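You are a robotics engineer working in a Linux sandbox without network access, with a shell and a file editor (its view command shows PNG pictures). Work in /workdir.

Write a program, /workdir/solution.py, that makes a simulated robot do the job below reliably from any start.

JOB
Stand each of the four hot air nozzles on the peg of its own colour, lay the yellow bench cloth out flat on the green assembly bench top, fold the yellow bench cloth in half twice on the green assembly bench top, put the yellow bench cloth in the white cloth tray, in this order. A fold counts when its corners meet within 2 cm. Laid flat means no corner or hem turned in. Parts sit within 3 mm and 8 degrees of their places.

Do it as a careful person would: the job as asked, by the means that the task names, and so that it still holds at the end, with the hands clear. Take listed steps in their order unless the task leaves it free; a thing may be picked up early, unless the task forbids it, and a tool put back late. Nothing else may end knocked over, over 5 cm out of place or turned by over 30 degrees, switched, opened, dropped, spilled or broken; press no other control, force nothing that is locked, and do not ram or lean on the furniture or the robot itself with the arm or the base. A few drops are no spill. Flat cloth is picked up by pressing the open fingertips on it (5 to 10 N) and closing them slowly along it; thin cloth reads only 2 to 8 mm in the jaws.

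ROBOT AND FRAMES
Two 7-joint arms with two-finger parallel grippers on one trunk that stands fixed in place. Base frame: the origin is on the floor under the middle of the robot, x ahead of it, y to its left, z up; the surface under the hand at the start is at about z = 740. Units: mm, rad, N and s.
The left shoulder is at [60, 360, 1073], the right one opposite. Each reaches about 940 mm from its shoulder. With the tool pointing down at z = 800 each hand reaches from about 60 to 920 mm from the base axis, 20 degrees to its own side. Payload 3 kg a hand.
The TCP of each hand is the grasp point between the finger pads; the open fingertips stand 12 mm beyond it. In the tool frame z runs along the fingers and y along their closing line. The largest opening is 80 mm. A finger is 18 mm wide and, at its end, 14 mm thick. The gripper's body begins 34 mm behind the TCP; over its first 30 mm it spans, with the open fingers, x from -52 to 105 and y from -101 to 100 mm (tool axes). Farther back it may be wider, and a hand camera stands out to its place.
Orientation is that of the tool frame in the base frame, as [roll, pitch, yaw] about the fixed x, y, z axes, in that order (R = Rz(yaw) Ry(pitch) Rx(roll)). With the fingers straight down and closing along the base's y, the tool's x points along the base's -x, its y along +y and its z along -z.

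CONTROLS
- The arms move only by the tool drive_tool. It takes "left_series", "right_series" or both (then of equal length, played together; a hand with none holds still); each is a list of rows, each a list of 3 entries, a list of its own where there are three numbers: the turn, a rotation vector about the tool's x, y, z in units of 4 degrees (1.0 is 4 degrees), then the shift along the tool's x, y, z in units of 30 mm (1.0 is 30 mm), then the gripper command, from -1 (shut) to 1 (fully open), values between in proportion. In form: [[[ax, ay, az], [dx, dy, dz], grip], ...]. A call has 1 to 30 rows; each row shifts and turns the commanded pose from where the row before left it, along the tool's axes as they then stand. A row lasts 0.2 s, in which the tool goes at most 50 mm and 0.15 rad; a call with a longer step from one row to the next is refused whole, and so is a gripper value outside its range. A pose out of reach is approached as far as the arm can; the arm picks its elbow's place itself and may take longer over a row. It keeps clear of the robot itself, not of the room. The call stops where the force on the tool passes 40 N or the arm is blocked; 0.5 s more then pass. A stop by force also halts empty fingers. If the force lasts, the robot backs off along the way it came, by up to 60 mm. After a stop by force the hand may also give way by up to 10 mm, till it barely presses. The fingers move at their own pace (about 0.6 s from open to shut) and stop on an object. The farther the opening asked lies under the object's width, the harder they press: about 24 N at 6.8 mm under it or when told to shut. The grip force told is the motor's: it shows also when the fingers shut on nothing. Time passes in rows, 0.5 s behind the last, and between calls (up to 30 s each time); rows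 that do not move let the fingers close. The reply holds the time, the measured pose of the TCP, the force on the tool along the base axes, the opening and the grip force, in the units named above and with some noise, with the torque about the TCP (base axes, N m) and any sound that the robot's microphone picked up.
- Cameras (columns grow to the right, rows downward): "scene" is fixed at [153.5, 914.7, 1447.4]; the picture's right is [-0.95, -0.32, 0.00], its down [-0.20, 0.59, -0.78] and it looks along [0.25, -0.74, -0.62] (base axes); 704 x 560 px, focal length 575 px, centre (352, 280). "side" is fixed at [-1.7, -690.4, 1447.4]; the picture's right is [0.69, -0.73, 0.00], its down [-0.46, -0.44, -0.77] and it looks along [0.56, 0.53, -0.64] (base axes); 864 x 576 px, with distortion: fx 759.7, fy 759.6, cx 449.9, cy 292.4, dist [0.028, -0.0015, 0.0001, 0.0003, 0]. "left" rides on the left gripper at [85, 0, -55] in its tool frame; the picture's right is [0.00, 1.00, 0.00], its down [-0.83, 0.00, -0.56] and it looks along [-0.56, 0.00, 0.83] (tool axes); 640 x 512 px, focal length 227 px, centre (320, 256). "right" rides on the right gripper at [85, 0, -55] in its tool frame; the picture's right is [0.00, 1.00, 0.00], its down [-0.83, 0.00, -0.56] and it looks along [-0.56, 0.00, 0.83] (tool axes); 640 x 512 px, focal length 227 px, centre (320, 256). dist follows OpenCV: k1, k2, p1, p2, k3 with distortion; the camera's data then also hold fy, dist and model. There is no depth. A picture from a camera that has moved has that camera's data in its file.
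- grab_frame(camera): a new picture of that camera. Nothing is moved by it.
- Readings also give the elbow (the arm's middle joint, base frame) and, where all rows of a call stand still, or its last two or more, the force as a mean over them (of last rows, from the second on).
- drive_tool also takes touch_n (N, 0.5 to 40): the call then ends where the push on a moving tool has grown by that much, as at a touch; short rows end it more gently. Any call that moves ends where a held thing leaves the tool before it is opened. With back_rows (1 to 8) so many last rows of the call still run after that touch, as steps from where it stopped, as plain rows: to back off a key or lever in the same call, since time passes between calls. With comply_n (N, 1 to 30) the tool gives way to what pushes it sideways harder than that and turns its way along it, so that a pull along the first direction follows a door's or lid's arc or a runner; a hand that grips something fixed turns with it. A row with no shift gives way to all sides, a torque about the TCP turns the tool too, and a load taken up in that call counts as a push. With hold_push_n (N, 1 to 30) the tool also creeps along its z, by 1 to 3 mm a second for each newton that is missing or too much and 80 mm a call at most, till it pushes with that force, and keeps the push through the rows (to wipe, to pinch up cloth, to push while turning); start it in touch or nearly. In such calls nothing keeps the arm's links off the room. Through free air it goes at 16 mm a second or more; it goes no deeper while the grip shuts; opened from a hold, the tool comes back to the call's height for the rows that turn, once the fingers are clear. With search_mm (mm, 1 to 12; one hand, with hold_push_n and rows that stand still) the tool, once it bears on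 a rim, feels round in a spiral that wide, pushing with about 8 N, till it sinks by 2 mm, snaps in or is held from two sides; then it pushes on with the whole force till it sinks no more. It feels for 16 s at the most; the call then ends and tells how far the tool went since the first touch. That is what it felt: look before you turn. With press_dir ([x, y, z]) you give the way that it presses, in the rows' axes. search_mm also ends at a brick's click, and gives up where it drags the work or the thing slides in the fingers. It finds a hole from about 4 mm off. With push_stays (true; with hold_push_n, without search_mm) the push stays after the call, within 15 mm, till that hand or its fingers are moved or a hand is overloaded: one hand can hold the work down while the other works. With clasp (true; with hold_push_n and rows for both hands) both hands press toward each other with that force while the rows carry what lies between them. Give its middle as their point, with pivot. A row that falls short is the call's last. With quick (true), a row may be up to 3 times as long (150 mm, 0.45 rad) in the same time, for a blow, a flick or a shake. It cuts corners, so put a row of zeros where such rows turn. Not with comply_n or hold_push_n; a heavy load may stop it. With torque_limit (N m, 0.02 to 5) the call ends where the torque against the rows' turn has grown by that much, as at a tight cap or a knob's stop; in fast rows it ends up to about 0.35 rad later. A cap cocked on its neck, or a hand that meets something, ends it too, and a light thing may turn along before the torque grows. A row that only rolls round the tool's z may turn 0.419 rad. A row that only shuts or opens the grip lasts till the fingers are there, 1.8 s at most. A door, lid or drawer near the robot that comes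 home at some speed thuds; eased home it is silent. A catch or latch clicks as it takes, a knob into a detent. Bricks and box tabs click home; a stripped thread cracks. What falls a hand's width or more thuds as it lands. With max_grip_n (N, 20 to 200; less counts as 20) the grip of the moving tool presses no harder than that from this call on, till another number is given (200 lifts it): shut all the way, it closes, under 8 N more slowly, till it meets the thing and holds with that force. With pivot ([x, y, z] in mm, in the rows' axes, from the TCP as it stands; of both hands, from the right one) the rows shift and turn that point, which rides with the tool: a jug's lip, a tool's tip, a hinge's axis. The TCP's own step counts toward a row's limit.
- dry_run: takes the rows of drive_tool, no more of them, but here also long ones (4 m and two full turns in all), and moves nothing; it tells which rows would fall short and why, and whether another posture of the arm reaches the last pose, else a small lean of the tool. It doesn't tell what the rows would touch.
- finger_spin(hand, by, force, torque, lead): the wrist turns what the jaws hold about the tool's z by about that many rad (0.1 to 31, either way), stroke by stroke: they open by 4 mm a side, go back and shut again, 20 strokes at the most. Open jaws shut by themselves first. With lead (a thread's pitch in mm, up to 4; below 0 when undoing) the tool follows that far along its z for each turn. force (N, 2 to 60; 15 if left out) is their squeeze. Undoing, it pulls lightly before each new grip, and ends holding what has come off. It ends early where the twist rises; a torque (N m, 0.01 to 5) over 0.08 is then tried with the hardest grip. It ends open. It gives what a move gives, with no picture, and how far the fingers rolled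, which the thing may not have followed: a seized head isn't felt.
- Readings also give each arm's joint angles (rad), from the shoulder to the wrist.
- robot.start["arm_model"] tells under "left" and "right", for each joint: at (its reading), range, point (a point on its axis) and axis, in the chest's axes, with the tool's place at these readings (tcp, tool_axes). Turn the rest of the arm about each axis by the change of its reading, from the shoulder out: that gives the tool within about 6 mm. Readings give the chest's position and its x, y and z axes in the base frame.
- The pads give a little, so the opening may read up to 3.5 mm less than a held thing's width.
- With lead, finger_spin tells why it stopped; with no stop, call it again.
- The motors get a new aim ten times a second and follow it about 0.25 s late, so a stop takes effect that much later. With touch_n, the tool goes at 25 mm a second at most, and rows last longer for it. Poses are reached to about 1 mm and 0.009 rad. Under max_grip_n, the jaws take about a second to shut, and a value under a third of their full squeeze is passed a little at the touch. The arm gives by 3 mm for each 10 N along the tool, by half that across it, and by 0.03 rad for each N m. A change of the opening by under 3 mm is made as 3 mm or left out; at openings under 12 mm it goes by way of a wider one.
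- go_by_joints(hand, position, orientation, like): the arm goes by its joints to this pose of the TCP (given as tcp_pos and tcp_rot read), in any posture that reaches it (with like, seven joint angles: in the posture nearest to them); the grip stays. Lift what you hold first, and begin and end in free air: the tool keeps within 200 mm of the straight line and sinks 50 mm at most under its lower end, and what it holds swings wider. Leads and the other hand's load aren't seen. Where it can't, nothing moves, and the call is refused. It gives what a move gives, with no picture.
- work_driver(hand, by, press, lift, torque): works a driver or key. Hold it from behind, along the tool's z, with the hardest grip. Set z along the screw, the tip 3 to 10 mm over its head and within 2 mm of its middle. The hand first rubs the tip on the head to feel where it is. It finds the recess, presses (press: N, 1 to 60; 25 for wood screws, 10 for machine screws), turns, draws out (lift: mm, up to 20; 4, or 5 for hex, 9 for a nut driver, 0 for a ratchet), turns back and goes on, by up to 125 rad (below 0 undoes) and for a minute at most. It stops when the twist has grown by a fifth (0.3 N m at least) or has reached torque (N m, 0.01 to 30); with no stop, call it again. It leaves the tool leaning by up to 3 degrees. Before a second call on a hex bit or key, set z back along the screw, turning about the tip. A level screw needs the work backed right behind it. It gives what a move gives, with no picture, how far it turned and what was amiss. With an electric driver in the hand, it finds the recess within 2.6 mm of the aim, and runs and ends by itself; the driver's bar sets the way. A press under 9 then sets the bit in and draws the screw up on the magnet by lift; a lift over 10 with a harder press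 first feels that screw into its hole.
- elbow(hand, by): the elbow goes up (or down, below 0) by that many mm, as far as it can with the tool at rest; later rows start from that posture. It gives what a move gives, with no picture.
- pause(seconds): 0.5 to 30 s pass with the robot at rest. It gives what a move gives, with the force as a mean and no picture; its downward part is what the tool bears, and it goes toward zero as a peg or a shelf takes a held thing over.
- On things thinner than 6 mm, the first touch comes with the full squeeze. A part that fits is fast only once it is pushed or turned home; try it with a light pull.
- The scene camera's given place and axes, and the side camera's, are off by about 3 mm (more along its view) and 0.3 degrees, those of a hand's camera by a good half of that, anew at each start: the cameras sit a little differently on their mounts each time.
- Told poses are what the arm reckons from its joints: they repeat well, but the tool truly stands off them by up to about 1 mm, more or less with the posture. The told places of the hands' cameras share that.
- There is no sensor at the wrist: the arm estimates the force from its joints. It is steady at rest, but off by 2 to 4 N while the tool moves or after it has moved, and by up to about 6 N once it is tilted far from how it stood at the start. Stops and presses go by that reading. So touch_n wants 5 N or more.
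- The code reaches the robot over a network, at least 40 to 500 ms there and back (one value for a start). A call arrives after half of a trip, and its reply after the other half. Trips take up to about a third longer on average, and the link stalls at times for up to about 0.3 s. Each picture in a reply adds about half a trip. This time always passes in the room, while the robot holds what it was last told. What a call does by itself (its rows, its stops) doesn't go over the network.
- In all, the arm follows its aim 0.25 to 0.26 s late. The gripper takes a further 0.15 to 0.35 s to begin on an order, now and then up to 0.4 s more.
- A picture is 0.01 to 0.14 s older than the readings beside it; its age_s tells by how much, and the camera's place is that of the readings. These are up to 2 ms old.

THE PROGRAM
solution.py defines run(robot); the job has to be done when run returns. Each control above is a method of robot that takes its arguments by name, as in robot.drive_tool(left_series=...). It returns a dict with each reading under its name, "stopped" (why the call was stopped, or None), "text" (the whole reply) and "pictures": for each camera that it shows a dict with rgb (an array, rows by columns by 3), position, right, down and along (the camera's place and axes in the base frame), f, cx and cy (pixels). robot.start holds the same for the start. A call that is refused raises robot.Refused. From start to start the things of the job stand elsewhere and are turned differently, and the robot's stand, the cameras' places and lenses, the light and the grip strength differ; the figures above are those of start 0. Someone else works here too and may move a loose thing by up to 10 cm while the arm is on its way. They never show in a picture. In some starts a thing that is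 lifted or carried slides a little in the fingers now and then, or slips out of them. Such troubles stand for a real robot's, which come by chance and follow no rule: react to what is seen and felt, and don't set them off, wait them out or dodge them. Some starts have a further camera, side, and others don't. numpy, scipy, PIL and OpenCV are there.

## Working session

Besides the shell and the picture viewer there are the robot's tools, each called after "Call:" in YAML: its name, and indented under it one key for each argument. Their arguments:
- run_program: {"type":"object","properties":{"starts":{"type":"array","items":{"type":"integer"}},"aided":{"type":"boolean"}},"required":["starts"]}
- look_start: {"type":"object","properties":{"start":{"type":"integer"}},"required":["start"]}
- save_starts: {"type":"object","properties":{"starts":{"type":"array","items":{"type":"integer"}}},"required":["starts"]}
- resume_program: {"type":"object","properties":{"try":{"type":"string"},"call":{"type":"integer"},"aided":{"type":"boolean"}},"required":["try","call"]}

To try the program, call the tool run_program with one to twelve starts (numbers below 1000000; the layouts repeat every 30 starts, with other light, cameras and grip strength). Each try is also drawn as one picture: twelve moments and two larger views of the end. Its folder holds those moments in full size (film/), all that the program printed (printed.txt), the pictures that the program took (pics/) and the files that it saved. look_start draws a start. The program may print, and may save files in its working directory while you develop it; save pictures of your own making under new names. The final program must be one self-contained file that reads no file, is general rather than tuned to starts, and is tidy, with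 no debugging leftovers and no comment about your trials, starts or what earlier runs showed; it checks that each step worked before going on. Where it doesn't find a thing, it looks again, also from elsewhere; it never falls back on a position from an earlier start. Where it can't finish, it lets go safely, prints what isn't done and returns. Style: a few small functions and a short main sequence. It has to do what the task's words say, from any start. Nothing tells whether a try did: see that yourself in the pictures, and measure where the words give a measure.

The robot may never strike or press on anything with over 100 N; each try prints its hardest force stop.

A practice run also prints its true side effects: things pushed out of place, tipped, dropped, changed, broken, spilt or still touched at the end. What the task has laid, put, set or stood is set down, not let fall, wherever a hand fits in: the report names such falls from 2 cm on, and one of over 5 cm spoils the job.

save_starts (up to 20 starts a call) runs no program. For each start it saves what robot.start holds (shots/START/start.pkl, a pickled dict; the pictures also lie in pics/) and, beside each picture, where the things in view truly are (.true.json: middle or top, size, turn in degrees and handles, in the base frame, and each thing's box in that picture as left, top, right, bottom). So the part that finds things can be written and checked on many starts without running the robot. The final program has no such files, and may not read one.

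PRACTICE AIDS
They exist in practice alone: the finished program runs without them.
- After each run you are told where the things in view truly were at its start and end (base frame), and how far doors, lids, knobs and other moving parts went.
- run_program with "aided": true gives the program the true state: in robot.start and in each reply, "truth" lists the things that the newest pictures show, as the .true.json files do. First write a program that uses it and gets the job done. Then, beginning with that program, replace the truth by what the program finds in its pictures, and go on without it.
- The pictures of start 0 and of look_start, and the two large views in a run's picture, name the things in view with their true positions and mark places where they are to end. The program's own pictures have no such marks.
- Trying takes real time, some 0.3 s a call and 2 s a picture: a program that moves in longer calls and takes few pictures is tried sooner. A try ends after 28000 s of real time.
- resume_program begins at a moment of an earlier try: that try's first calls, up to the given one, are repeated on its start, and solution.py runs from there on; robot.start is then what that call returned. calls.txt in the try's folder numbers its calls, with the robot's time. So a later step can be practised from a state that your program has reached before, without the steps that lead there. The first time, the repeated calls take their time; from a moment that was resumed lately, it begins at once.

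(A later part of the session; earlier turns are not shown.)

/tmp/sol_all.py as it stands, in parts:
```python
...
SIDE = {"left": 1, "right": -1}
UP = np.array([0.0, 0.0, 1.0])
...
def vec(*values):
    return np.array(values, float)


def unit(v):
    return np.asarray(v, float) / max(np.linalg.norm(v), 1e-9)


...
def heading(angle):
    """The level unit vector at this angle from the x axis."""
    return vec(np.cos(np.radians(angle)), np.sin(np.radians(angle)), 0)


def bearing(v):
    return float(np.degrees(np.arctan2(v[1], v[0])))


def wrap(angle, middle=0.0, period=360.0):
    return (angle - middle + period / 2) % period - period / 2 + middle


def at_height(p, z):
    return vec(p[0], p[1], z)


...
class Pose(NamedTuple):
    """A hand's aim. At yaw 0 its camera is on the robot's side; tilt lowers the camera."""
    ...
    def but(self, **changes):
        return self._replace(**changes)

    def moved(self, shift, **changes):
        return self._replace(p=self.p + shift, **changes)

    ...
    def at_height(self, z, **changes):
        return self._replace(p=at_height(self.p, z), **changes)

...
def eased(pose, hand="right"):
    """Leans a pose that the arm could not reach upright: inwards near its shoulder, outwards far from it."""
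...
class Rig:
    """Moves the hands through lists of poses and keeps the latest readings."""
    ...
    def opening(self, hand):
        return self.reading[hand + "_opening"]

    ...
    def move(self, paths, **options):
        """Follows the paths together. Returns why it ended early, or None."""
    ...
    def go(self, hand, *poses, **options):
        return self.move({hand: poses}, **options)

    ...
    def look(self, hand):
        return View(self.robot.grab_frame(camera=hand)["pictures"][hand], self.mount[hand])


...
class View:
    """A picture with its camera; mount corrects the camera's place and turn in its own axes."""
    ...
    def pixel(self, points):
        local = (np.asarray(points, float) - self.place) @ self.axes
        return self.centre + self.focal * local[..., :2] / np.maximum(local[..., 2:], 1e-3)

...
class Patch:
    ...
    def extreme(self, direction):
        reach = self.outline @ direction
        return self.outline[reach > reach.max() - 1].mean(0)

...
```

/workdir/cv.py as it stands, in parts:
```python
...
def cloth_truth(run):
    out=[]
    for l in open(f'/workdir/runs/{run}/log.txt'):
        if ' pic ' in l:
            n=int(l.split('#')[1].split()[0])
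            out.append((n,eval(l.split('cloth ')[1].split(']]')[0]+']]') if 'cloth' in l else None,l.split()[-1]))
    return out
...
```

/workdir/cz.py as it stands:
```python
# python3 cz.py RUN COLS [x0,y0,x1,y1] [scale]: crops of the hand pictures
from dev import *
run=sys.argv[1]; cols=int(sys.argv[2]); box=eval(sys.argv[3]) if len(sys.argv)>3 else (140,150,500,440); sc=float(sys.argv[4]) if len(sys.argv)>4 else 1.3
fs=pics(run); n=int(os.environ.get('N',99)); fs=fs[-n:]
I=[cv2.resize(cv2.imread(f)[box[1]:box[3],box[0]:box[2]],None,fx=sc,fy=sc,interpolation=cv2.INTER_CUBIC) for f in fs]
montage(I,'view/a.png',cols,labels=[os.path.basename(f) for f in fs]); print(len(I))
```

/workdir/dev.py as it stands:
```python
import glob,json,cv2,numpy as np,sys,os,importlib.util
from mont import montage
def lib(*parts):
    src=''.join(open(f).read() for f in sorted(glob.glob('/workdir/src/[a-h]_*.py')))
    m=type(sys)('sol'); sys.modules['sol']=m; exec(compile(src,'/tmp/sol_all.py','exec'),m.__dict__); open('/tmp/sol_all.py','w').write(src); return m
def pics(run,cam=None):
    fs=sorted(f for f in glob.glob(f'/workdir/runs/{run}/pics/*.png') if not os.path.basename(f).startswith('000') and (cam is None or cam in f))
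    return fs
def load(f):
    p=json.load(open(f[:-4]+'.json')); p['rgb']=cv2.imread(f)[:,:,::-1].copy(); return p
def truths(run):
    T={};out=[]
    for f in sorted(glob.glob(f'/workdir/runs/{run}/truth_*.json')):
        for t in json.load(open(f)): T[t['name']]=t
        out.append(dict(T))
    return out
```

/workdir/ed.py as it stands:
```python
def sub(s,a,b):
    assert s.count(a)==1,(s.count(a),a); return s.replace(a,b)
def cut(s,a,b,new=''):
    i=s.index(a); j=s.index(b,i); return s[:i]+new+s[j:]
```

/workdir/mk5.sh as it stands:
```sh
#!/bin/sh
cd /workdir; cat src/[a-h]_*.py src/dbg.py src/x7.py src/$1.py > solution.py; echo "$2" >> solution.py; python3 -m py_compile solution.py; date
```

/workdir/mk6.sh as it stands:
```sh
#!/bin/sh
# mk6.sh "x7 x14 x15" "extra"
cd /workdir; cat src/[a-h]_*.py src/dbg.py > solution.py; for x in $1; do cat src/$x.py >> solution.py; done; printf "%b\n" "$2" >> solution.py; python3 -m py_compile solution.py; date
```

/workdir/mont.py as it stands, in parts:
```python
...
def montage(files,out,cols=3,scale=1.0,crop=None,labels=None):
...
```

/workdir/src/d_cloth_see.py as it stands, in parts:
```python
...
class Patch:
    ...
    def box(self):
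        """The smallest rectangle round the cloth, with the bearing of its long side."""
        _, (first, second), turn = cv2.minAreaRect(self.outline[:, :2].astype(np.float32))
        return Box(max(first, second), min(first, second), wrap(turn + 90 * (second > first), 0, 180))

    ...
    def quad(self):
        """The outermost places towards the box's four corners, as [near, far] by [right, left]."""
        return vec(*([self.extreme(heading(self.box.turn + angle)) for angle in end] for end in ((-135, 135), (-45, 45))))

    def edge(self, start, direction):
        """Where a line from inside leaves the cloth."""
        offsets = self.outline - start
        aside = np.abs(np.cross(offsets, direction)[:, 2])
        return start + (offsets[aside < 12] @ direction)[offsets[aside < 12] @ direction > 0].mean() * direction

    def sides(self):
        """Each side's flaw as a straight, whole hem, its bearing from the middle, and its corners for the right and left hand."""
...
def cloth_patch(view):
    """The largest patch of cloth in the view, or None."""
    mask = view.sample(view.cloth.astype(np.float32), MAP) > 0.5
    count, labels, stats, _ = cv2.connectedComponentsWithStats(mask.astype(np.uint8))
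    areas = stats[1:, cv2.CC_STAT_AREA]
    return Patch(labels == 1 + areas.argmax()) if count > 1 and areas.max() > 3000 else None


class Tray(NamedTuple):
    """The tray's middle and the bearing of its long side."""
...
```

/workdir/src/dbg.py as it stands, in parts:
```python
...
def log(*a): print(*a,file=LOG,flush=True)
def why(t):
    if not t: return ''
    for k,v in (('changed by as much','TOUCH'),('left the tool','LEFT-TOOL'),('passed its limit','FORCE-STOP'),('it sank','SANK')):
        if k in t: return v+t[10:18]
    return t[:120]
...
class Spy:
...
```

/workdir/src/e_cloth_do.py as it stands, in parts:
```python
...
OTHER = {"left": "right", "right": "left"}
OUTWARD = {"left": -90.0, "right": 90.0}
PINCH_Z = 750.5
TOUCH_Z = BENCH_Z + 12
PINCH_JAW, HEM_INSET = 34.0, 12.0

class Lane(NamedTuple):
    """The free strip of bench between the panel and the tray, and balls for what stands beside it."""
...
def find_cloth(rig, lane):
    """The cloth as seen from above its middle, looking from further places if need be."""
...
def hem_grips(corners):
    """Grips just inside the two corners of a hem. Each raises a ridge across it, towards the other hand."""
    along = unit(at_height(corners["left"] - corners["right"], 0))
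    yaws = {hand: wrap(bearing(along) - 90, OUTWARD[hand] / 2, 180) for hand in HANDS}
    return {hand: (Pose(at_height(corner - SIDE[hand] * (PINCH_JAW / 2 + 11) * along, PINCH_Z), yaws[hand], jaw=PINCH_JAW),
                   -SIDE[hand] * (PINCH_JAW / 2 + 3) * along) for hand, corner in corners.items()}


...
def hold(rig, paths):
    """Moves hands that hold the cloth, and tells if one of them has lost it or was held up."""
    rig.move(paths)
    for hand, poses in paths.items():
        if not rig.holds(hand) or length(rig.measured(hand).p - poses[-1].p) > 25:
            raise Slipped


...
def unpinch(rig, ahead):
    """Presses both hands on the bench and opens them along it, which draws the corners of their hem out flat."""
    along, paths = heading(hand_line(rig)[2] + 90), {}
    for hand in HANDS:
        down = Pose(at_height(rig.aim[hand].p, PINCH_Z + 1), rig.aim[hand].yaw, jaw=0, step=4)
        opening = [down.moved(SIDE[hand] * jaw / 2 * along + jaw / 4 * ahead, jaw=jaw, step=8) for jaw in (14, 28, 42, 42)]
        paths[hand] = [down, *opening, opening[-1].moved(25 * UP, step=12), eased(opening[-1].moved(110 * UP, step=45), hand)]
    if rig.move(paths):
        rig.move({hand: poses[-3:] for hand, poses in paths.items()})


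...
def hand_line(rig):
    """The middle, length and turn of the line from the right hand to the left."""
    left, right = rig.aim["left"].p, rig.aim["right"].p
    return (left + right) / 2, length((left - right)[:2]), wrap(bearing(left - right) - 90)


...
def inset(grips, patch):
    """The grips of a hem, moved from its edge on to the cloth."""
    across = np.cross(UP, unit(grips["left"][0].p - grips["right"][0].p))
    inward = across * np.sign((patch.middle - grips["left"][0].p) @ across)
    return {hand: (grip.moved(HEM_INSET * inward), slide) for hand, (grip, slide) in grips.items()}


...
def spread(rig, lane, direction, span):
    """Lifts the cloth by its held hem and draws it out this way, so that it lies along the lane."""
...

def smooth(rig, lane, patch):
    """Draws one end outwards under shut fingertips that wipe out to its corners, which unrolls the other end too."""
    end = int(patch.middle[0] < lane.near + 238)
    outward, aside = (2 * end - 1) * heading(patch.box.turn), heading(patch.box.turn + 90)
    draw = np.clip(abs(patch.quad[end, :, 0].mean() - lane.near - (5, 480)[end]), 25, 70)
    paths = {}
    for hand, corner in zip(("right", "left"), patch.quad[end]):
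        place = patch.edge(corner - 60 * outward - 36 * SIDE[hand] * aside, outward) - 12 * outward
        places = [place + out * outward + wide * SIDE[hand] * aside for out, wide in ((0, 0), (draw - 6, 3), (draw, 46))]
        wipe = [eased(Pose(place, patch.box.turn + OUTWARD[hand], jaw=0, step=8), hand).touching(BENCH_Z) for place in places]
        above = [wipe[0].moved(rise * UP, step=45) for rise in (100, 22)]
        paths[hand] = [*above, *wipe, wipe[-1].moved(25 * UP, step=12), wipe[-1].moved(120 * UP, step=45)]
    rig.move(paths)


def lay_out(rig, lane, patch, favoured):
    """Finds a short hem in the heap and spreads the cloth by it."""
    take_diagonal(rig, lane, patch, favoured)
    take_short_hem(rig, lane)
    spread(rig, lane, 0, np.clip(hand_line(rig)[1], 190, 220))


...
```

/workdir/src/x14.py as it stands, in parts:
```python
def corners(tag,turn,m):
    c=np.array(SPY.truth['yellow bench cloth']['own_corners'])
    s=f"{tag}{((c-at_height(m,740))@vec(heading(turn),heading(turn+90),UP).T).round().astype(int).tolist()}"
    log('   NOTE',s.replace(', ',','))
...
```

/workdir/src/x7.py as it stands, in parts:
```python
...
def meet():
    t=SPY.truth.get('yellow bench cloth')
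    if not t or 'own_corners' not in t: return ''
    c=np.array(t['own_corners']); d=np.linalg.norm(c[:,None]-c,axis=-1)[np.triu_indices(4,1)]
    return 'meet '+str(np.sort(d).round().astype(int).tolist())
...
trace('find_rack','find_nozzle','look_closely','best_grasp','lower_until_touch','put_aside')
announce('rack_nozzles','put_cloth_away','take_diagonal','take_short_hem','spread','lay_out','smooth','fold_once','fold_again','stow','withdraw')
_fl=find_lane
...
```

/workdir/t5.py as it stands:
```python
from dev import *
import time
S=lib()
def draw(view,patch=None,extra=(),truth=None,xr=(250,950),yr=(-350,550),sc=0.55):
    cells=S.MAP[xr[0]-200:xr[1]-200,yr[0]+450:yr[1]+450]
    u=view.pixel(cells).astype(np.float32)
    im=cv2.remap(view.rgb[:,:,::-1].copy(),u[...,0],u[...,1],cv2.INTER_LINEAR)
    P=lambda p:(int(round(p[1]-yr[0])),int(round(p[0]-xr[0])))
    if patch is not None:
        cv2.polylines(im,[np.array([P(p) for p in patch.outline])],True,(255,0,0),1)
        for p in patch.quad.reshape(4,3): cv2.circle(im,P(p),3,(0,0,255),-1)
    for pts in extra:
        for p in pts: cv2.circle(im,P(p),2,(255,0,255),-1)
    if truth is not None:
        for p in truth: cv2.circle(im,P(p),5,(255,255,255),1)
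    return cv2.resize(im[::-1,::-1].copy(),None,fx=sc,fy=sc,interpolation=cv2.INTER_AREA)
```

View /workdir/view/a.png

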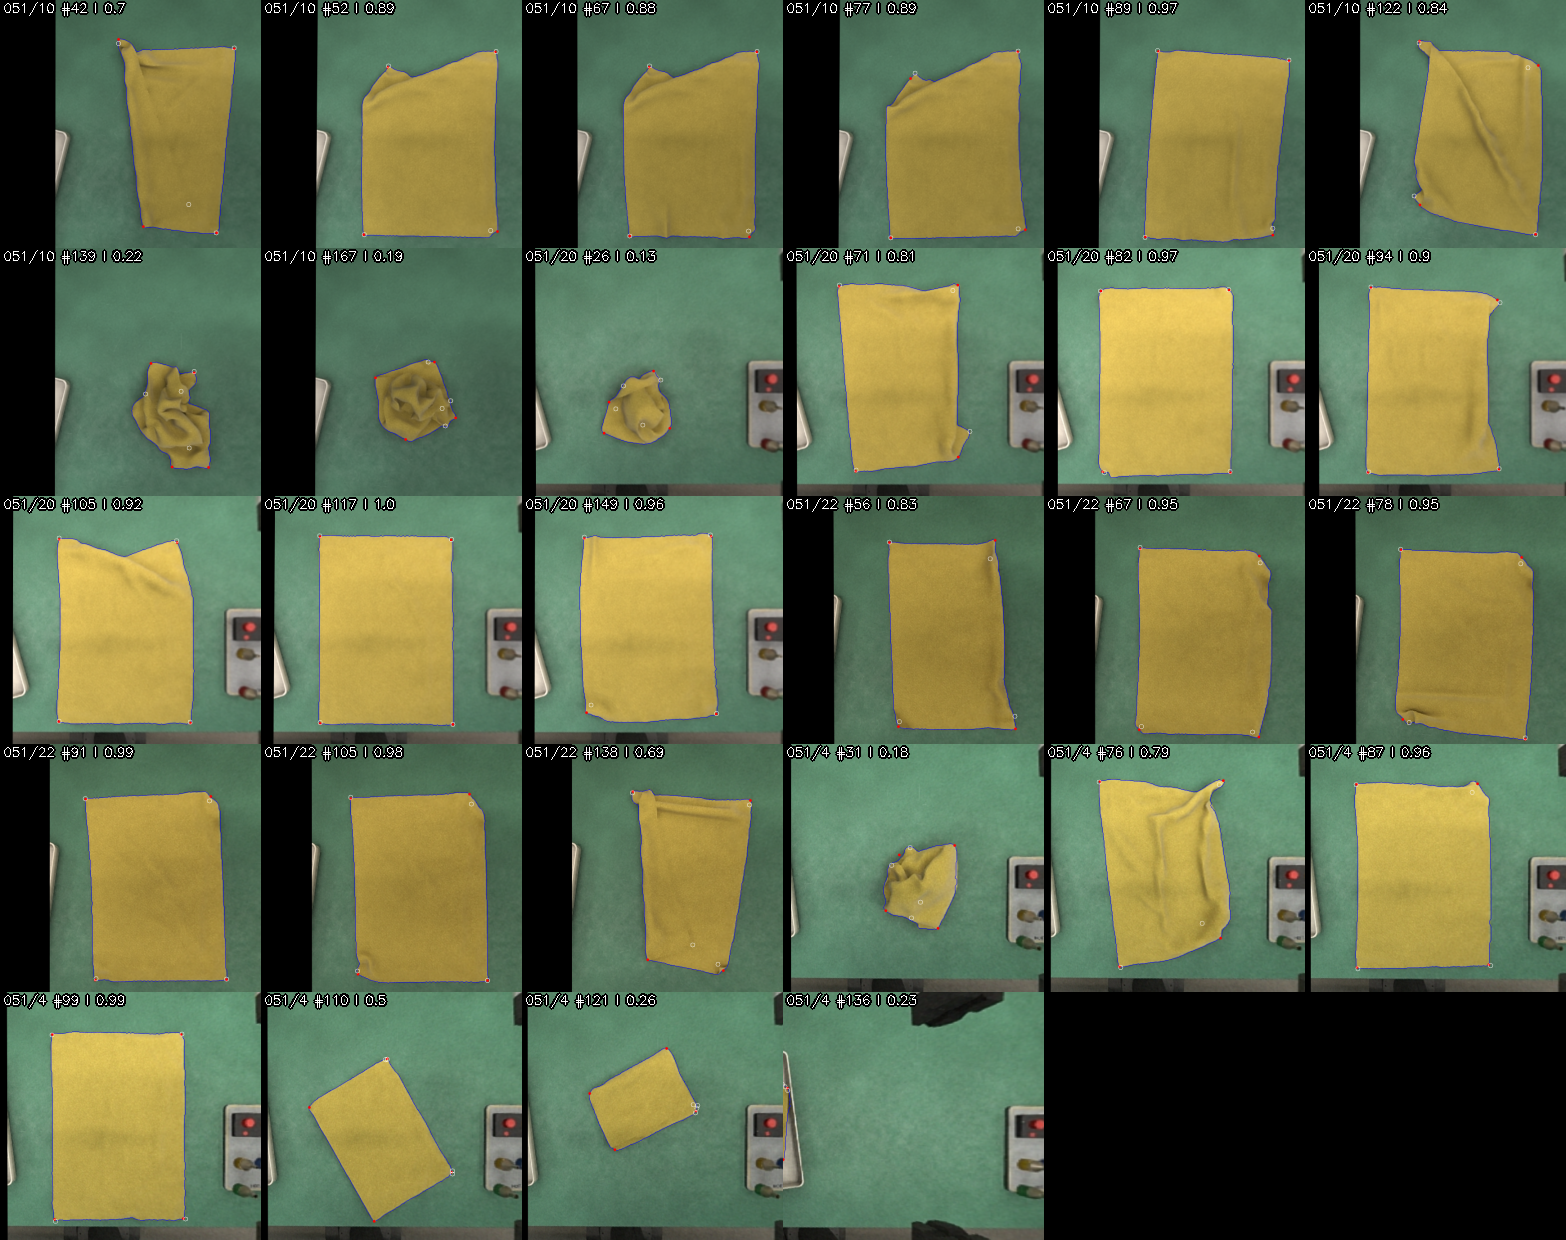

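```bash
cd /workdir && grep -h -B1 -A1 "FORCE-STOP" runs/051_start10/log.txt runs/051_start22/log.txt | grep -v -e STEP -e SEE | cut -c8-215 | sed 's/, /,/g' | head -34; cat > cc.py <<'EOF'
# python3 cc.py run:call:corner ... : zoomed crops round true corners
from cv import *
I=[];L=[]
for a in sys.argv[1:]:
    run,n,cs=a.split(':')
    for f,(m,T,op) in zip(pics(run),cloth_truth(run)):
        if m!=int(n): continue
        v=S.View(load(f)); T=np.array(T,float); mid=T.mean(0)
        for c in cs.split(','):
            d=S.vec(1 if c[0]=='f' else -1,1 if c[1]=='l' else -1,0); k=np.argmax((T-mid)@d); p=T[k]
            g=np.stack(np.meshgrid(np.arange(50,-50,-.4),np.arange(50,-50,-.4),indexing='ij'),-1); P=np.concatenate([g+p[:2]-10*d[:2],np.full(g.shape[:2]+(1,),742.)],-1)
            px=v.pixel(P).astype(np.float32); im=cv2.remap(v.rgb[...,::-1].copy(),px[...,0],px[...,1],cv2.INTER_CUBIC)
            q=(50-10*d[:2]*-1*-1)/.4; cv2.circle(im,(int((50-10*d[1])/.4),int((50-10*d[0])/.4)),3,(255,255,255),1)
            I.append(im); L.append(f'{run[9:]}#{n} {c} c{k} z{p[2]:.0f}')
montage(I,'view/a.png',6,labels=L)
EOF
python3 cc.py 051_start22:67:fr,nr,nl 051_start22:91:fr,nl 051_start22:105:fr,nl 051_start20:82:nl,fr 051_start10:89:nr 051_start10:52:nr 051_start4:87:fr 051_start4:99:fr,nl 051_start20:149:nl,fr 036_start12:49:nl 045_start7:45:fr
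```

```text
#53 t=115.9 drive  |l [371.4,44.0,775.9] F[0.1,-0.3,1.6] o34.1 q[1.1,0.4,-0.2,2.5,0.3,0.2,0.6] |r [378.3,-197.0,776.9] F[-0.3,0.3,-0.8] o34.1 q[-0.2,0.3,0.5,2.7,-0.9,0.2,1.2] 
#54 t=117.8 drive FORCE-STOP row 4 ( |l [371.3,43.7,754.3] F[0.0,0.7,1.7] o34.1 q[1.0,0.4,-0.2,2.5,0.3,0.2,0.6] |r [378.0,-197.4,754.0] F[-1.0,0.3,-1.8] o34.1 q[-0.1,0.4,0.4,2.7,-1.1,0.2,1
#55 t=118.9 drive  |l [371.3,43.6,753.9] F[-1.4,1.0,5.7] o34.1 q[1.0,0.4,-0.1,2.5,0.3,0.2,0.6] |r [377.7,-197.4,753.6] F[0.0,-0.3,9.9] o34.1 q[-0.1,0.4,0.4,2.7,-1.1,0.2,1.3] 
#56 t=119.8 drive FORCE-STOP row 2 ( |l [371.1,42.0,754.5] F[-0.6,-0.4,2.7] o14.1 q[1.0,0.4,-0.2,2.5,0.3,0.2,0.6] |r [376.7,-196.7,753.6] F[-3.0,-3.2,6.7] o14.5 q[-0.1,0.4,0.4,2.7,-1.1,0.2,
#57 t=121.7 drive FORCE-STOP row 4 ( |l [372.2,30.4,754.4] F[0.2,0.8,2.4] o0.0 q[1.0,0.5,-0.2,2.5,0.3,0.2,0.6] |r [375.8,-185.3,754.5] F[0.3,0.2,0.4] o0.0 q[-0.1,0.4,0.4,2.7,-1.1,0.2,1.3] 
#58 t=122.9 drive  |l [372.0,30.5,778.8] F[0.1,0.4,-0.6] o0.0 q[1.1,0.4,-0.2,2.5,0.3,0.3,0.6] |r [375.5,-184.8,778.9] F[-0.5,0.2,-0.1] o0.0 q[-0.2,0.3,0.5,2.7,-0.9,0.2,1.1] 

#79 t=175.1 drive TOUCH row 4 ( |l [364.8,32.5,753.9] F[-1.4,1.7,5.2] o34.1 q[0.9,0.4,-0.1,2.5,0.1,0.2,0.8] |r [378.7,-209.7,753.7] F[-4.1,-0.9,9.7] o34.1 q[-0.2,0.4,0.4,2.7,-1.2,0.2,1.3] 
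#80 t=176.4 drive FORCE-STOP row 2 ( |l [364.7,32.8,754.1] F[-1.0,0.1,2.5] o34.1 q[0.9,0.4,-0.1,2.5,0.1,0.2,0.8] |r [379.1,-210.6,754.4] F[0.9,-0.3,0.6] o34.1 q[-0.2,0.4,0.4,2.7,-1.2,0.2,1
#81 t=179.3 drive  |l [365.4,14.0,754.5] F[0.9,5.0,1.6] o2.2 q[0.9,0.5,-0.0,2.5,0.1,0.2,0.8] |r [378.6,-191.0,754.4] F[-0.2,-4.6,6.2] o1.8 q[-0.2,0.4,0.4,2.7,-1.1,0.2,1.3] 

#128 t=290.8 drive  |l [772.3,13.6,846.8] F[9.3,19.7,-0.3] o3.3 q[0.5,1.0,-0.0,1.1,0.1,1.0,0.2] |r [732.9,-178.5,846.6] F[-7.5,-18.9,0.2] o2.2 q[0.0,0.7,0.3,1.6,-0.2,0.8,0.6] 
#129 t=294.4 drive FORCE-STOP row 15  |l [428.7,22.9,1117.5] F[1.7,3.3,1.2] o2.6 q[0.7,-0.2,0.0,2.2,0.1,1.1,0.7] |r [412.9,-170.7,1120.7] F[1.1,0.6,-0.4] o2.2 q[0.1,-0.5,0.3,2.4,0.2,1.2,0.
 hold:880 < carry_line:945 < spread:1042 < put_cloth_away:1138

#144 t=331.8 drive  |r [413.2,-143.3,753.9] F[-5.5,-9.1,21.8] o43.8 q[0.2,0.4,0.2,2.6,-0.6,0.2,0.3] 
#145 t=332.6 drive FORCE-STOP row 1 ( |r [413.5,-142.7,754.5] F[-0.7,-1.0,4.2] o33.9 q[0.2,0.4,0.3,2.6,-0.6,0.2,0.2] 
#146 t=334.5 drive  |r [415.3,-141.4,755.1] F[0.5,-0.5,3.9] o10.8 q[0.2,0.4,0.3,2.6,-0.6,0.2,0.2] 

#80 t=206.8 drive TOUCH row 4 ( |l [389.8,52.4,754.0] F[0.0,-1.0,0.9] o33.4 q[0.5,0.5,0.1,2.5,-0.3,0.2,0.8] |r [354.5,-164.4,754.7] F[-0.4,1.0,2.9] o34.1 q[0.0,0.4,0.3,2.7,-1.1,0.1,1.6] 
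#81 t=208.6 drive FORCE-STOP row 2 ( |l [389.8,52.0,754.2] F[0.3,-1.0,-0.1] o33.6 q[0.5,0.5,0.1,2.5,-0.3,0.2,0.8] |r [354.9,-164.0,754.4] F[0.8,-0.5,1.6] o34.1 q[0.0,0.4,0.3,2.7,-1.1,0.1,1
#82 t=210.0 drive  |l [390.3,40.2,754.7] F[6.0,25.8,4.8] o2.4 q[0.5,0.5,0.2,2.5,-0.3,0.1,0.8] |r [357.3,-151.2,754.4] F[-4.8,-26.5,2.4] o2.2 q[0.0,0.4,0.3,2.7,-1.1,0.1,1.6] 

#86 t=222.6 drive  |l [373.6,35.4,766.9] F[-8.3,27.1,8.5] o2.2 q[0.6,0.4,0.2,2.6,-0.2,0.1,0.9] |r [377.4,-161.4,758.6] F[8.8,-28.2,-8.0] o2.2 q[-0.2,0.4,0.5,2.7,-1.0,0.2,1.3] 
#87 t=224.2 drive FORCE-STOP row 4 ( |l [373.8,33.9,759.7] F[-0.6,-1.0,0.8] o2.2 q[0.6,0.4,0.2,2.5,-0.2,0.1,0.9] |r [376.1,-162.2,754.4] F[-0.8,0.5,3.4] o2.2 q[-0.1,0.4,0.5,2.7,-1.0,0.2,1.
#88 t=227.3 drive  |l [363.3,48.2,861.3] F[0.0,-0.8,0.1] o42.2 q[0.5,0.1,0.3,2.6,-0.1,0.4,0.8] |r [364.4,-172.6,860.6] F[-0.8,-1.0,-0.6] o42.2 q[-0.5,-0.2,1.2,2.8,0.5,0.4,0.2] 

#92 t=240.4 drive  |l [367.4,60.5,777.7] F[-1.0,-1.1,0.6] o34.2 q[0.6,0.3,0.1,2.6,-0.2,0.2,0.9] |r [368.5,-175.0,777.3] F[0.3,0.7,-0.5] o33.9 q[-0.3,0.4,0.6,2.7,-1.0,0.2,1.3] 
#93 t=242.5 drive FORCE-STOP row 4 ( |l [366.9,60.6,754.3] F[0.4,-1.5,1.3] o34.2 q[0.6,0.4,0.1,2.6,-0.3,0.2,1.0] |r [368.7,-176.4,754.4] F[0.3,-1.1,0.7] o33.9 q[-0.2,0.4,0.5,2.7,-1.2,0.2,1
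#94 t=244.0 drive FORCE-STOP row 2 ( |l [367.2,60.1,754.4] F[0.5,-0.9,0.7] o34.2 q[0.6,0.4,0.1,2.6,-0.3,0.2,1.0] |r [368.5,-176.6,754.6] F[1.4,-0.5,1.2] o33.9 q[-0.2,0.4,0.5,2.7,-1.2,0.2,1
#95 t=245.8 drive FORCE-STOP row 3 ( |l [366.6,46.1,754.6] F[0.2,0.5,3.3] o8.5 q[0.6,0.4,0.1,2.5,-0.3,0.2,1.0] |r [368.5,-161.6,754.3] F[0.5,-1.4,0.7] o2.7 q[-0.2,0.4,0.5,2.7,-1.2,0.2,1.4]
#96 t=247.3 drive  |l [367.8,43.5,755.9] F[-0.5,11.1,4.4] o7.7 q[0.6,0.4,0.1,2.5,-0.2,0.2,1.0] |r [369.4,-160.0,755.0] F[0.2,-10.5,-0.9] o2.7 q[-0.2,0.5,0.5,2.7,-1.2,0.2,1.4] 
```

View /workdir/view/a.png

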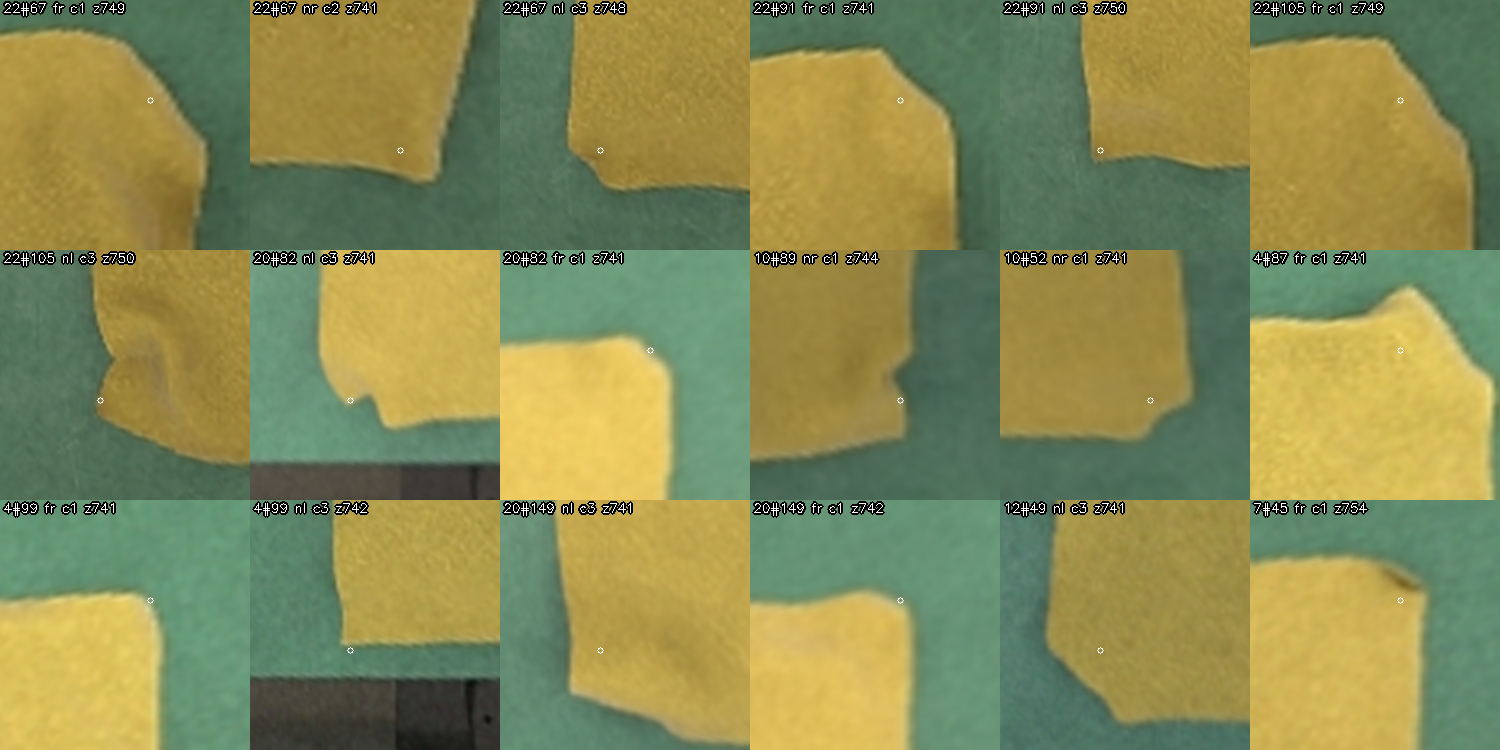

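```bash
cd /workdir && ls runs/051_start10; grep -n -i "force" runs/051_start10/calls.txt | head -5 | cut -c1-400; sed -n 54,57p runs/051_start10/calls.txt | cut -c1-400; python3 - <<'EOF'
import pickle
s=pickle.load(open('/workdir/shots/0/start.pkl','rb')); m=s['arm_model']['right']
print(m.keys() if isinstance(m,dict) else '', [j.get('range') for j in (m['joints'] if isinstance(m,dict) and 'joints' in m else m) if isinstance(j,dict)])
EOF
```

```text
calls.txt
film
film.png
log.txt
pics
printed.txt
solution.py
truth_003.json
truth_005.json
truth_008.json
truth_010.json
truth_020.json
truth_031.json
truth_042.json
truth_052.json
truth_067.json
truth_077.json
truth_089.json
truth_100.json
truth_111.json
truth_122.json
truth_139.json
truth_153.json
truth_167.json
54 117.8 s drive_tool
55 118.9 s drive_tool
56 119.8 s drive_tool
57 121.7 s drive_tool
dict_keys(['at', 'range', 'point', 'axis', 'slides', 'tcp', 'tool_axes']) []
```

```bash
cd /workdir && grep -A12 "STEP spread" runs/051_start4/log.txt | head -9 | cut -c8-200 | sed 's/, /,/g'; python3 - <<'EOF'
from ed import *
d=open('src/d_cloth_see.py').read()
d=sub(d,'''    def edge(self, start, direction):''','''    def bluntness(self, corner):
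        """How far a corner lies inside the point where the two sides next to it would meet."""
        ways = [way * np.sign((corner - self.middle) @ way) for way in (heading(self.box.turn), heading(self.box.turn + 90))]
        reaches = [(self.edge(corner - 55 * one - 55 * other, one) - corner) @ one for one, other in (ways, ways[::-1])]
        return sum(reaches) / np.sqrt(2)

    def edge(self, start, direction):''')
open('src/d_cloth_see.py','w').write(d)
s=open('src/e_cloth_do.py').read()
s=cut(s,'def smooth(','def lay_out(','''def iron(rig, patch, corners):
    """Rubs two corners inwards with shut fingertips, which unrolls what is tucked under, and then draws them out taut."""
    paths = {}
    for hand, corner in corners.items():
        out = heading(wrap(bearing(corner - patch.middle) - patch.box.turn, 0, 90) // 90 * 0 + patch.box.turn + 45 + (bearing(corner - patch.middle) - patch.box.turn) // 90 * 90)
        tuck = np.clip(patch.bluntness(corner), 0, 25)
        start = Pose(at_height(corner + min(tuck - 6, 8) * out, TOUCH_Z), wrap(bearing(out) + 90, OUTWARD[hand], 180), jaw=0, step=6)
        end = start.moved(14 * out + 22 * unit(corner - corners[OTHER[hand]]))
        paths[hand] = [start.at_height(850, step=45), start.at_height(772, step=45), start.at_height(757), start.but(step=1.5),
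                       start.moved(-(2 * tuck + 6) * out), start, end, end.at_height(775, step=12), eased(end.at_height(860, step=45), hand)]
    print([round(patch.bluntness(c)) for c in corners.values()], rig.move(paths))


''')
s=sub(s,'PINCH_JAW, HEM_INSET = 34.0, 12.0','PINCH_JAW, HEM_JAW, HEM_INSET = 36.0, 25.0, 11.0')
s=sub(s,'''(PINCH_JAW / 2 + 11) * along, PINCH_Z), yaws[hand], jaw=PINCH_JAW),
                   -SIDE[hand] * (PINCH_JAW / 2 + 3) * along)''','''(HEM_JAW / 2 + 10) * along, PINCH_Z), yaws[hand], jaw=HEM_JAW),
                   -SIDE[hand] * HEM_JAW / 2 * along)''')
s=sub(s,'for jaw in (14, 28, 42, 42)]','for jaw in (13, 22, 31, 31)]')
open('src/e_cloth_do.py','w').write(s)
x=open('src/x7.py').read()
x=sub(x,"'smooth',","'iron',"); x=sub(x,"'flaw',","'blunt','/'.join(str(round(p.bluntness(c))) for c in p.quad.reshape(4,3)),'flaw',")
open('src/x7.py','w').write(x)
EOF
cat > src/x19.py <<'EOF'
def pinch(rig, grips):
    rig.move({hand: [grip.at_height(850), grip.at_height(772), grip.at_height(758,step=8)] for hand, (grip, _) in grips.items()})
    s=rig.move({hand: [rig.aim[hand]]*4+[rig.aim[hand].moved(share * slide, jaw=0) for share in (0.5, 1, 1)] for hand, (_, slide) in grips.items()},hold_push_n=7)
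    print('o',rig.opening('left'),rig.opening('right'),why(s),rig.reading['left_force'],rig.reading['right_force'])
    hold(rig, {hand: [rig.aim[hand].moved(25 * UP, step=13)] for hand in grips})
def show(rig,lane):
    patch=find_cloth(rig,lane); print(np.round(patch.box),len(patch.cells),[round(patch.bluntness(c)) for c in patch.quad.reshape(4,3)],str(np.round(SPY.truth['yellow bench cloth']['own_corners']).astype(int).tolist()).replace(', ',','))
    return patch
def run(robot):
    spy=Spy(robot); spy.cloth_on=True; rig=Rig(spy); lane=Lane(374.,29,Tray(658.8,393,17.7),np.array([[0,0,-999,1.]]))
    try:
        patch=cloth_patch(View(robot.start['pictures']['left']))
        _,d,r,l=list(patch.sides())[1]; iron(rig,patch,{'left':l,'right':r}); patch=show(rig,lane)
        _,d,r,l=list(patch.sides())[1]; pinch(rig,inset(hem_grips({'left':l,'right':r}),patch)); spread(rig,lane,d,hand_line(rig)[1]); patch=show(rig,lane)
    except Exception: log(traceback.format_exc()); print(traceback.format_exc()[-400:])
EOF
./mk6.sh "x7 x19" ""
```

```text
read t=159.9 #68 0 190.0
#69 t=161.8 drive  |l [584.4,-69.8,849.3] F[0.6,-1.8,-0.4] o2.4 q[0.7,0.7,-0.1,1.7,0.1,0.8,-0.3] |r [440.3,-196.1,846.7] F[-0.4,1.6,-0.5] o3.4 q[-0.2,0.1,0.6,2.7,-0.2,0.4,-1
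#70 t=169.4 drive  |l [702.1,129.6,839.5] F[1.1,-1.0,-2.5] o2.4 q[0.5,0.7,-0.2,1.7,0.2,0.8,0.2] |r [700.9,-61.8,836.7] F[-0.4,1.2,0.2] o3.4 q[0.1,0.8,0.4,1.5,-0.4,0.9,-1.8] 
#71 t=171.1 drive  |l [773.1,130.7,764.6] F[0.7,0.1,-0.6] o2.4 q[0.4,1.1,-0.2,1.2,0.2,0.9,0.1] |r [771.7,-62.1,763.7] F[0.4,0.5,-0.9] o3.4 q[0.2,1.2,0.3,1.1,-0.4,1.0,-1.9] 
#72 t=173.4 drive FORCE-STOP row 8 ( |l [780.1,141.8,753.6] F[1.4,-0.8,0.4] o42.2 q[0.4,1.1,-0.2,1.2,0.2,0.9,0.1] |r [779.4,-73.6,752.6] F[1.0,-0.4,1.9] o42.5 q[0.2,1.2,0.3,1.0
#73 t=175.6 drive  |l [783.0,150.9,860.8] F[-0.1,-0.3,0.5] o42.2 q[0.4,0.9,-0.2,1.3,0.2,1.0,0.1] |r [783.1,-81.9,861.5] F[1.0,-0.5,1.1] o42.5 q[0.1,1.0,0.4,1.1,-0.4,1.1,-1.9
#74 t=179.0 drive  |r [469.9,-520.6,999.1] F[-0.1,0.5,-0.1] o79.9 q[-0.5,-0.2,0.1,2.5,0.0,0.8,-2.0] 
#75 t=182.2 drive  |l [582.8,34.2,1099.5] F[1.8,-1.2,-0.9] o79.9 q[0.5,0.2,0.1,1.7,-0.1,1.3,-0.9] 
#76 pic left cloth [[795,177,741],[789,-90,742],[481,-52,741],[383,129,747]] 0.79
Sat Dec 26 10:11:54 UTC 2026
```

Call:
resume_program:
  try: "036_start12"
  call: 49
  aided: true

```text
start 12: the program ran to its end; ended at 154 s after 9 calls; force stops 0; side effects: none; picture: runs/052_start12/film.png
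truly, at the start (base frame, mm): fine nozzle middle [522.0, -399.0, 769.0], turned -161.0 degrees; small nozzle middle [513.0, -159.0, 751.0], turned 156.0 degrees; medium nozzle middle [460.0, -378.0, 769.0], turned -34.0 degrees; wide nozzle middle [453.0, -236.0, 769.0], turned 112.0 degrees; yellow bench cloth middle [602.0, 69.0, 760.0], its own corners [[662.0, 72.0, 741.0], [674.0, -6.0, 759.0], [538.0, 7.0, 742.0], [629.0, 208.0, 742.0]], 21% lying open; green assembly bench top top [700.0, 60.0, 740.0], turned -90.0 degrees; white cloth tray top [658.0, 394.0, 744.0], turned 108.0 degrees; nozzle rack middle [585.0, -300.0, 760.0], turned -90.0 degrees; nozzle panel middle [535.0, -300.0, 744.0], turned -90.0 degrees; cloth tray middle [658.0, 394.0, 755.0], turned -72.0 degrees
truly, at the end (base frame, mm): fine nozzle middle [522.0, -399.0, 769.0], turned -161.0 degrees; small nozzle middle [508.0, -159.0, 751.0], turned 163.0 degrees; medium nozzle middle [460.0, -378.0, 769.0], turned -34.0 degrees; wide nozzle middle [453.0, -236.0, 769.0], turned 112.0 degrees; yellow bench cloth middle [619.0, 13.0, 741.0], its own corners [[822.0, 165.0, 742.0], [830.0, -130.0, 741.0], [415.0, -134.0, 746.0], [436.0, 122.0, 741.0]], 98% lying open; green assembly bench top top [700.0, 60.0, 740.0], turned -90.0 degrees; white cloth tray top [658.0, 394.0, 744.0], turned 108.0 degrees; nozzle panel middle [535.0, -300.0, 744.0], turned -90.0 degrees; nozzle rack middle [585.0, -300.0, 760.0], turned -90.0 degrees; cloth tray middle [658.0, 394.0, 755.0], turned -72.0 degrees
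[19, 0] None
[423. 302.   1.] 124368 [0, 19, 3, 2] [[825,164,742],[830,-130,741],[414,-139,746],[438,134,741]]
o 0.0 0.0  [1.4, 3.2, 5.8] [0.6, 0.2, 4.7]
[1]); patch=show(rig,lane)
                                    ~~~~~^^^^^^^^^^^^^^^^^^^^^^^^^^^^^^^^^^^^^^^^^^^^^^^^^^
  File "solution.py", line 1273, in pinch
    hold(rig, {hand: [rig.aim[hand].moved(25 * UP, step=13)] for hand in grips})
    ~~~~^^^^^^^^^^^^^^^^^^^^^^^^^^^^^^^^^^^^^^^^^^^^^^^^^^^^^^^^^^^^^^^^^^^^^^^^
  File "solution.py", line 886, in hold
    raise Slipped
<run_path>.Slipped
```

```bash
cd /workdir && cut -c8-200 runs/052_start12/log.txt | sed 's/, /,/g' | head -9; cat > src/x20.py <<'EOF'
def cs(rig,hand='left'):
    rig.look(hand); return str(np.round(SPY.truth['yellow bench cloth']['own_corners']).astype(int).tolist()).replace(', ',',')
def run(robot):
    spy=Spy(robot); spy.cloth_on=True; rig=Rig(spy); lane=Lane(374.,29,Tray(658.8,393,17.7),np.array([[0,0,-999,1.]]))
    try:
        patch=cloth_patch(View(robot.start['pictures']['left'])); c=patch.quad[0,1]; out=heading(135)
        for off,z,stroke in PLAN:
            start=Pose(at_height(c+off*out,z),-135,jaw=0,step=6)
            rig.go('left',start.at_height(820,step=45),start.at_height(772,step=45),start.at_height(759),start.but(step=1.5),start); print('F',rig.reading['left_force'],rig.reading['left_tcp_pos'][2],cs(rig))
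            rig.go('left',start.moved(-stroke*out)); print('F',rig.reading['left_force'],rig.reading['left_tcp_pos'][2],cs(rig))
            rig.go('left',rig.aim['left'].at_height(775,step=8),Pose(at_height(c,840),-135,jaw=80)); print(cs(rig))
            c=cloth_patch(rig.look('left')).extreme(out)
    except Exception: log(traceback.format_exc()); print(traceback.format_exc()[-400:])
EOF
./mk6.sh "x7 x20" "PLAN=((2,752.5,40),)"
```

```text
on t=124.3 #0
#1 t=131.6 drive  |l [455.0,152.4,754.3] F[1.1,-2.0,3.9] o0.0 q[0.3,0.4,0.2,2.5,-0.4,0.2,-1.6] |r [430.5,-107.1,753.3] F[-3.5,-2.9,15.0] o0.0 q[0.4,0.4,0.1,2.5,-0.3,0.2,-1.5
#2 t=136.1 drive  |l [427.8,206.4,861.1] F[-0.1,0.6,0.0] o0.0 q[-0.1,0.0,0.5,2.7,-0.0,0.4,-2.0] |r [415.5,-141.6,858.0] F[-1.0,0.6,0.9] o0.0 q[0.2,0.1,0.3,2.7,-0.1,0.4,-1.7]
#3 t=138.8 drive  |r [470.4,-520.6,1000.0] F[0.2,1.7,0.0] o79.9 q[-0.2,-0.2,-0.2,2.5,-0.0,0.9,-1.9] 
#4 t=142.2 drive  |l [584.6,29.2,1100.3] F[-0.3,0.5,1.0] o79.9 q[0.1,0.3,0.5,1.6,-0.3,1.3,-0.8] 
#5 t=144.1 go_by  |l [583.6,28.4,1100.2] F[-1.3,-0.3,0.8] o79.9 q[0.7,0.3,-0.1,1.6,-0.1,1.3,-0.9] 
#6 pic left cloth [[825,164,742],[830,-130,741],[414,-139,746],[438,134,741]] 1.0
box [422.5,301.9,1.4] mid [621.1,9.5] area 124368 blunt 0/19/3/2 flaw 6/24/30/5 L [416.7,389.3] W [298.6,292.4] [] meet [274,294,388,416,473,511] 1.0
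#7 t=149.7 drive  |l [444.2,130.4,758.6] F[-0.6,0.7,0.6] o25.1 q[0.7,0.4,-0.1,2.5,0.2,0.2,0.3] |r [426.0,-124.4,756.7] F[-0.8,1.1,1.7] o25.1 q[0.3,0.4,0.2,2.5,-0.5,0.2,1.0] 
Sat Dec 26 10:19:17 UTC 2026
```

Call:
resume_program:
  try: "036_start12"
  call: 49
  aided: true

```text
start 12: the program ran to its end; ended at 135 s after 7 calls; force stops 0; side effects: none; picture: runs/053_start12/film.png
truly, at the start (base frame, mm): fine nozzle middle [522.0, -399.0, 769.0], turned -161.0 degrees; small nozzle middle [513.0, -159.0, 751.0], turned 156.0 degrees; medium nozzle middle [460.0, -378.0, 769.0], turned -34.0 degrees; wide nozzle middle [453.0, -236.0, 769.0], turned 112.0 degrees; yellow bench cloth middle [602.0, 69.0, 760.0], its own corners [[662.0, 72.0, 741.0], [674.0, -6.0, 759.0], [538.0, 7.0, 742.0], [629.0, 208.0, 742.0]], 21% lying open; green assembly bench top top [700.0, 60.0, 740.0], turned -90.0 degrees; white cloth tray top [658.0, 394.0, 744.0], turned 108.0 degrees; nozzle rack middle [585.0, -300.0, 760.0], turned -90.0 degrees; nozzle panel middle [535.0, -300.0, 744.0], turned -90.0 degrees; cloth tray middle [658.0, 394.0, 755.0], turned -72.0 degrees
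truly, at the end (base frame, mm): fine nozzle middle [522.0, -399.0, 769.0], turned -161.0 degrees; small nozzle middle [508.0, -159.0, 751.0], turned 163.0 degrees; medium nozzle middle [460.0, -378.0, 769.0], turned -34.0 degrees; wide nozzle middle [453.0, -236.0, 769.0], turned 112.0 degrees; yellow bench cloth middle [634.0, 27.0, 742.0], its own corners [[844.0, 170.0, 742.0], [839.0, -127.0, 741.0], [423.0, -111.0, 746.0], [480.0, 133.0, 741.0]], 97% lying open; green assembly bench top top [700.0, 60.0, 740.0], turned -90.0 degrees; white cloth tray top [658.0, 394.0, 744.0], turned 108.0 degrees; cloth tray middle [658.0, 394.0, 755.0], turned -72.0 degrees; nozzle panel middle [535.0, -300.0, 744.0], turned -90.0 degrees; nozzle rack middle [585.0, -300.0, 760.0], turned -90.0 degrees
F [-0.8, 0.5, 8.0] 754.4 [[844,170,742],[839,-127,741],[423,-111,746],[455,158,740]]
F [-1.0, 1.2, 6.5] 754.7 [[844,170,742],[839,-127,741],[423,-111,746],[483,131,740]]
[[844,170,742],[839,-127,741],[423,-111,746],[480,133,741]]
```

```bash
cd /workdir && N=4 python3 cz.py 053_start12 3 170,130,470,400 1.6
```

```text
4
```

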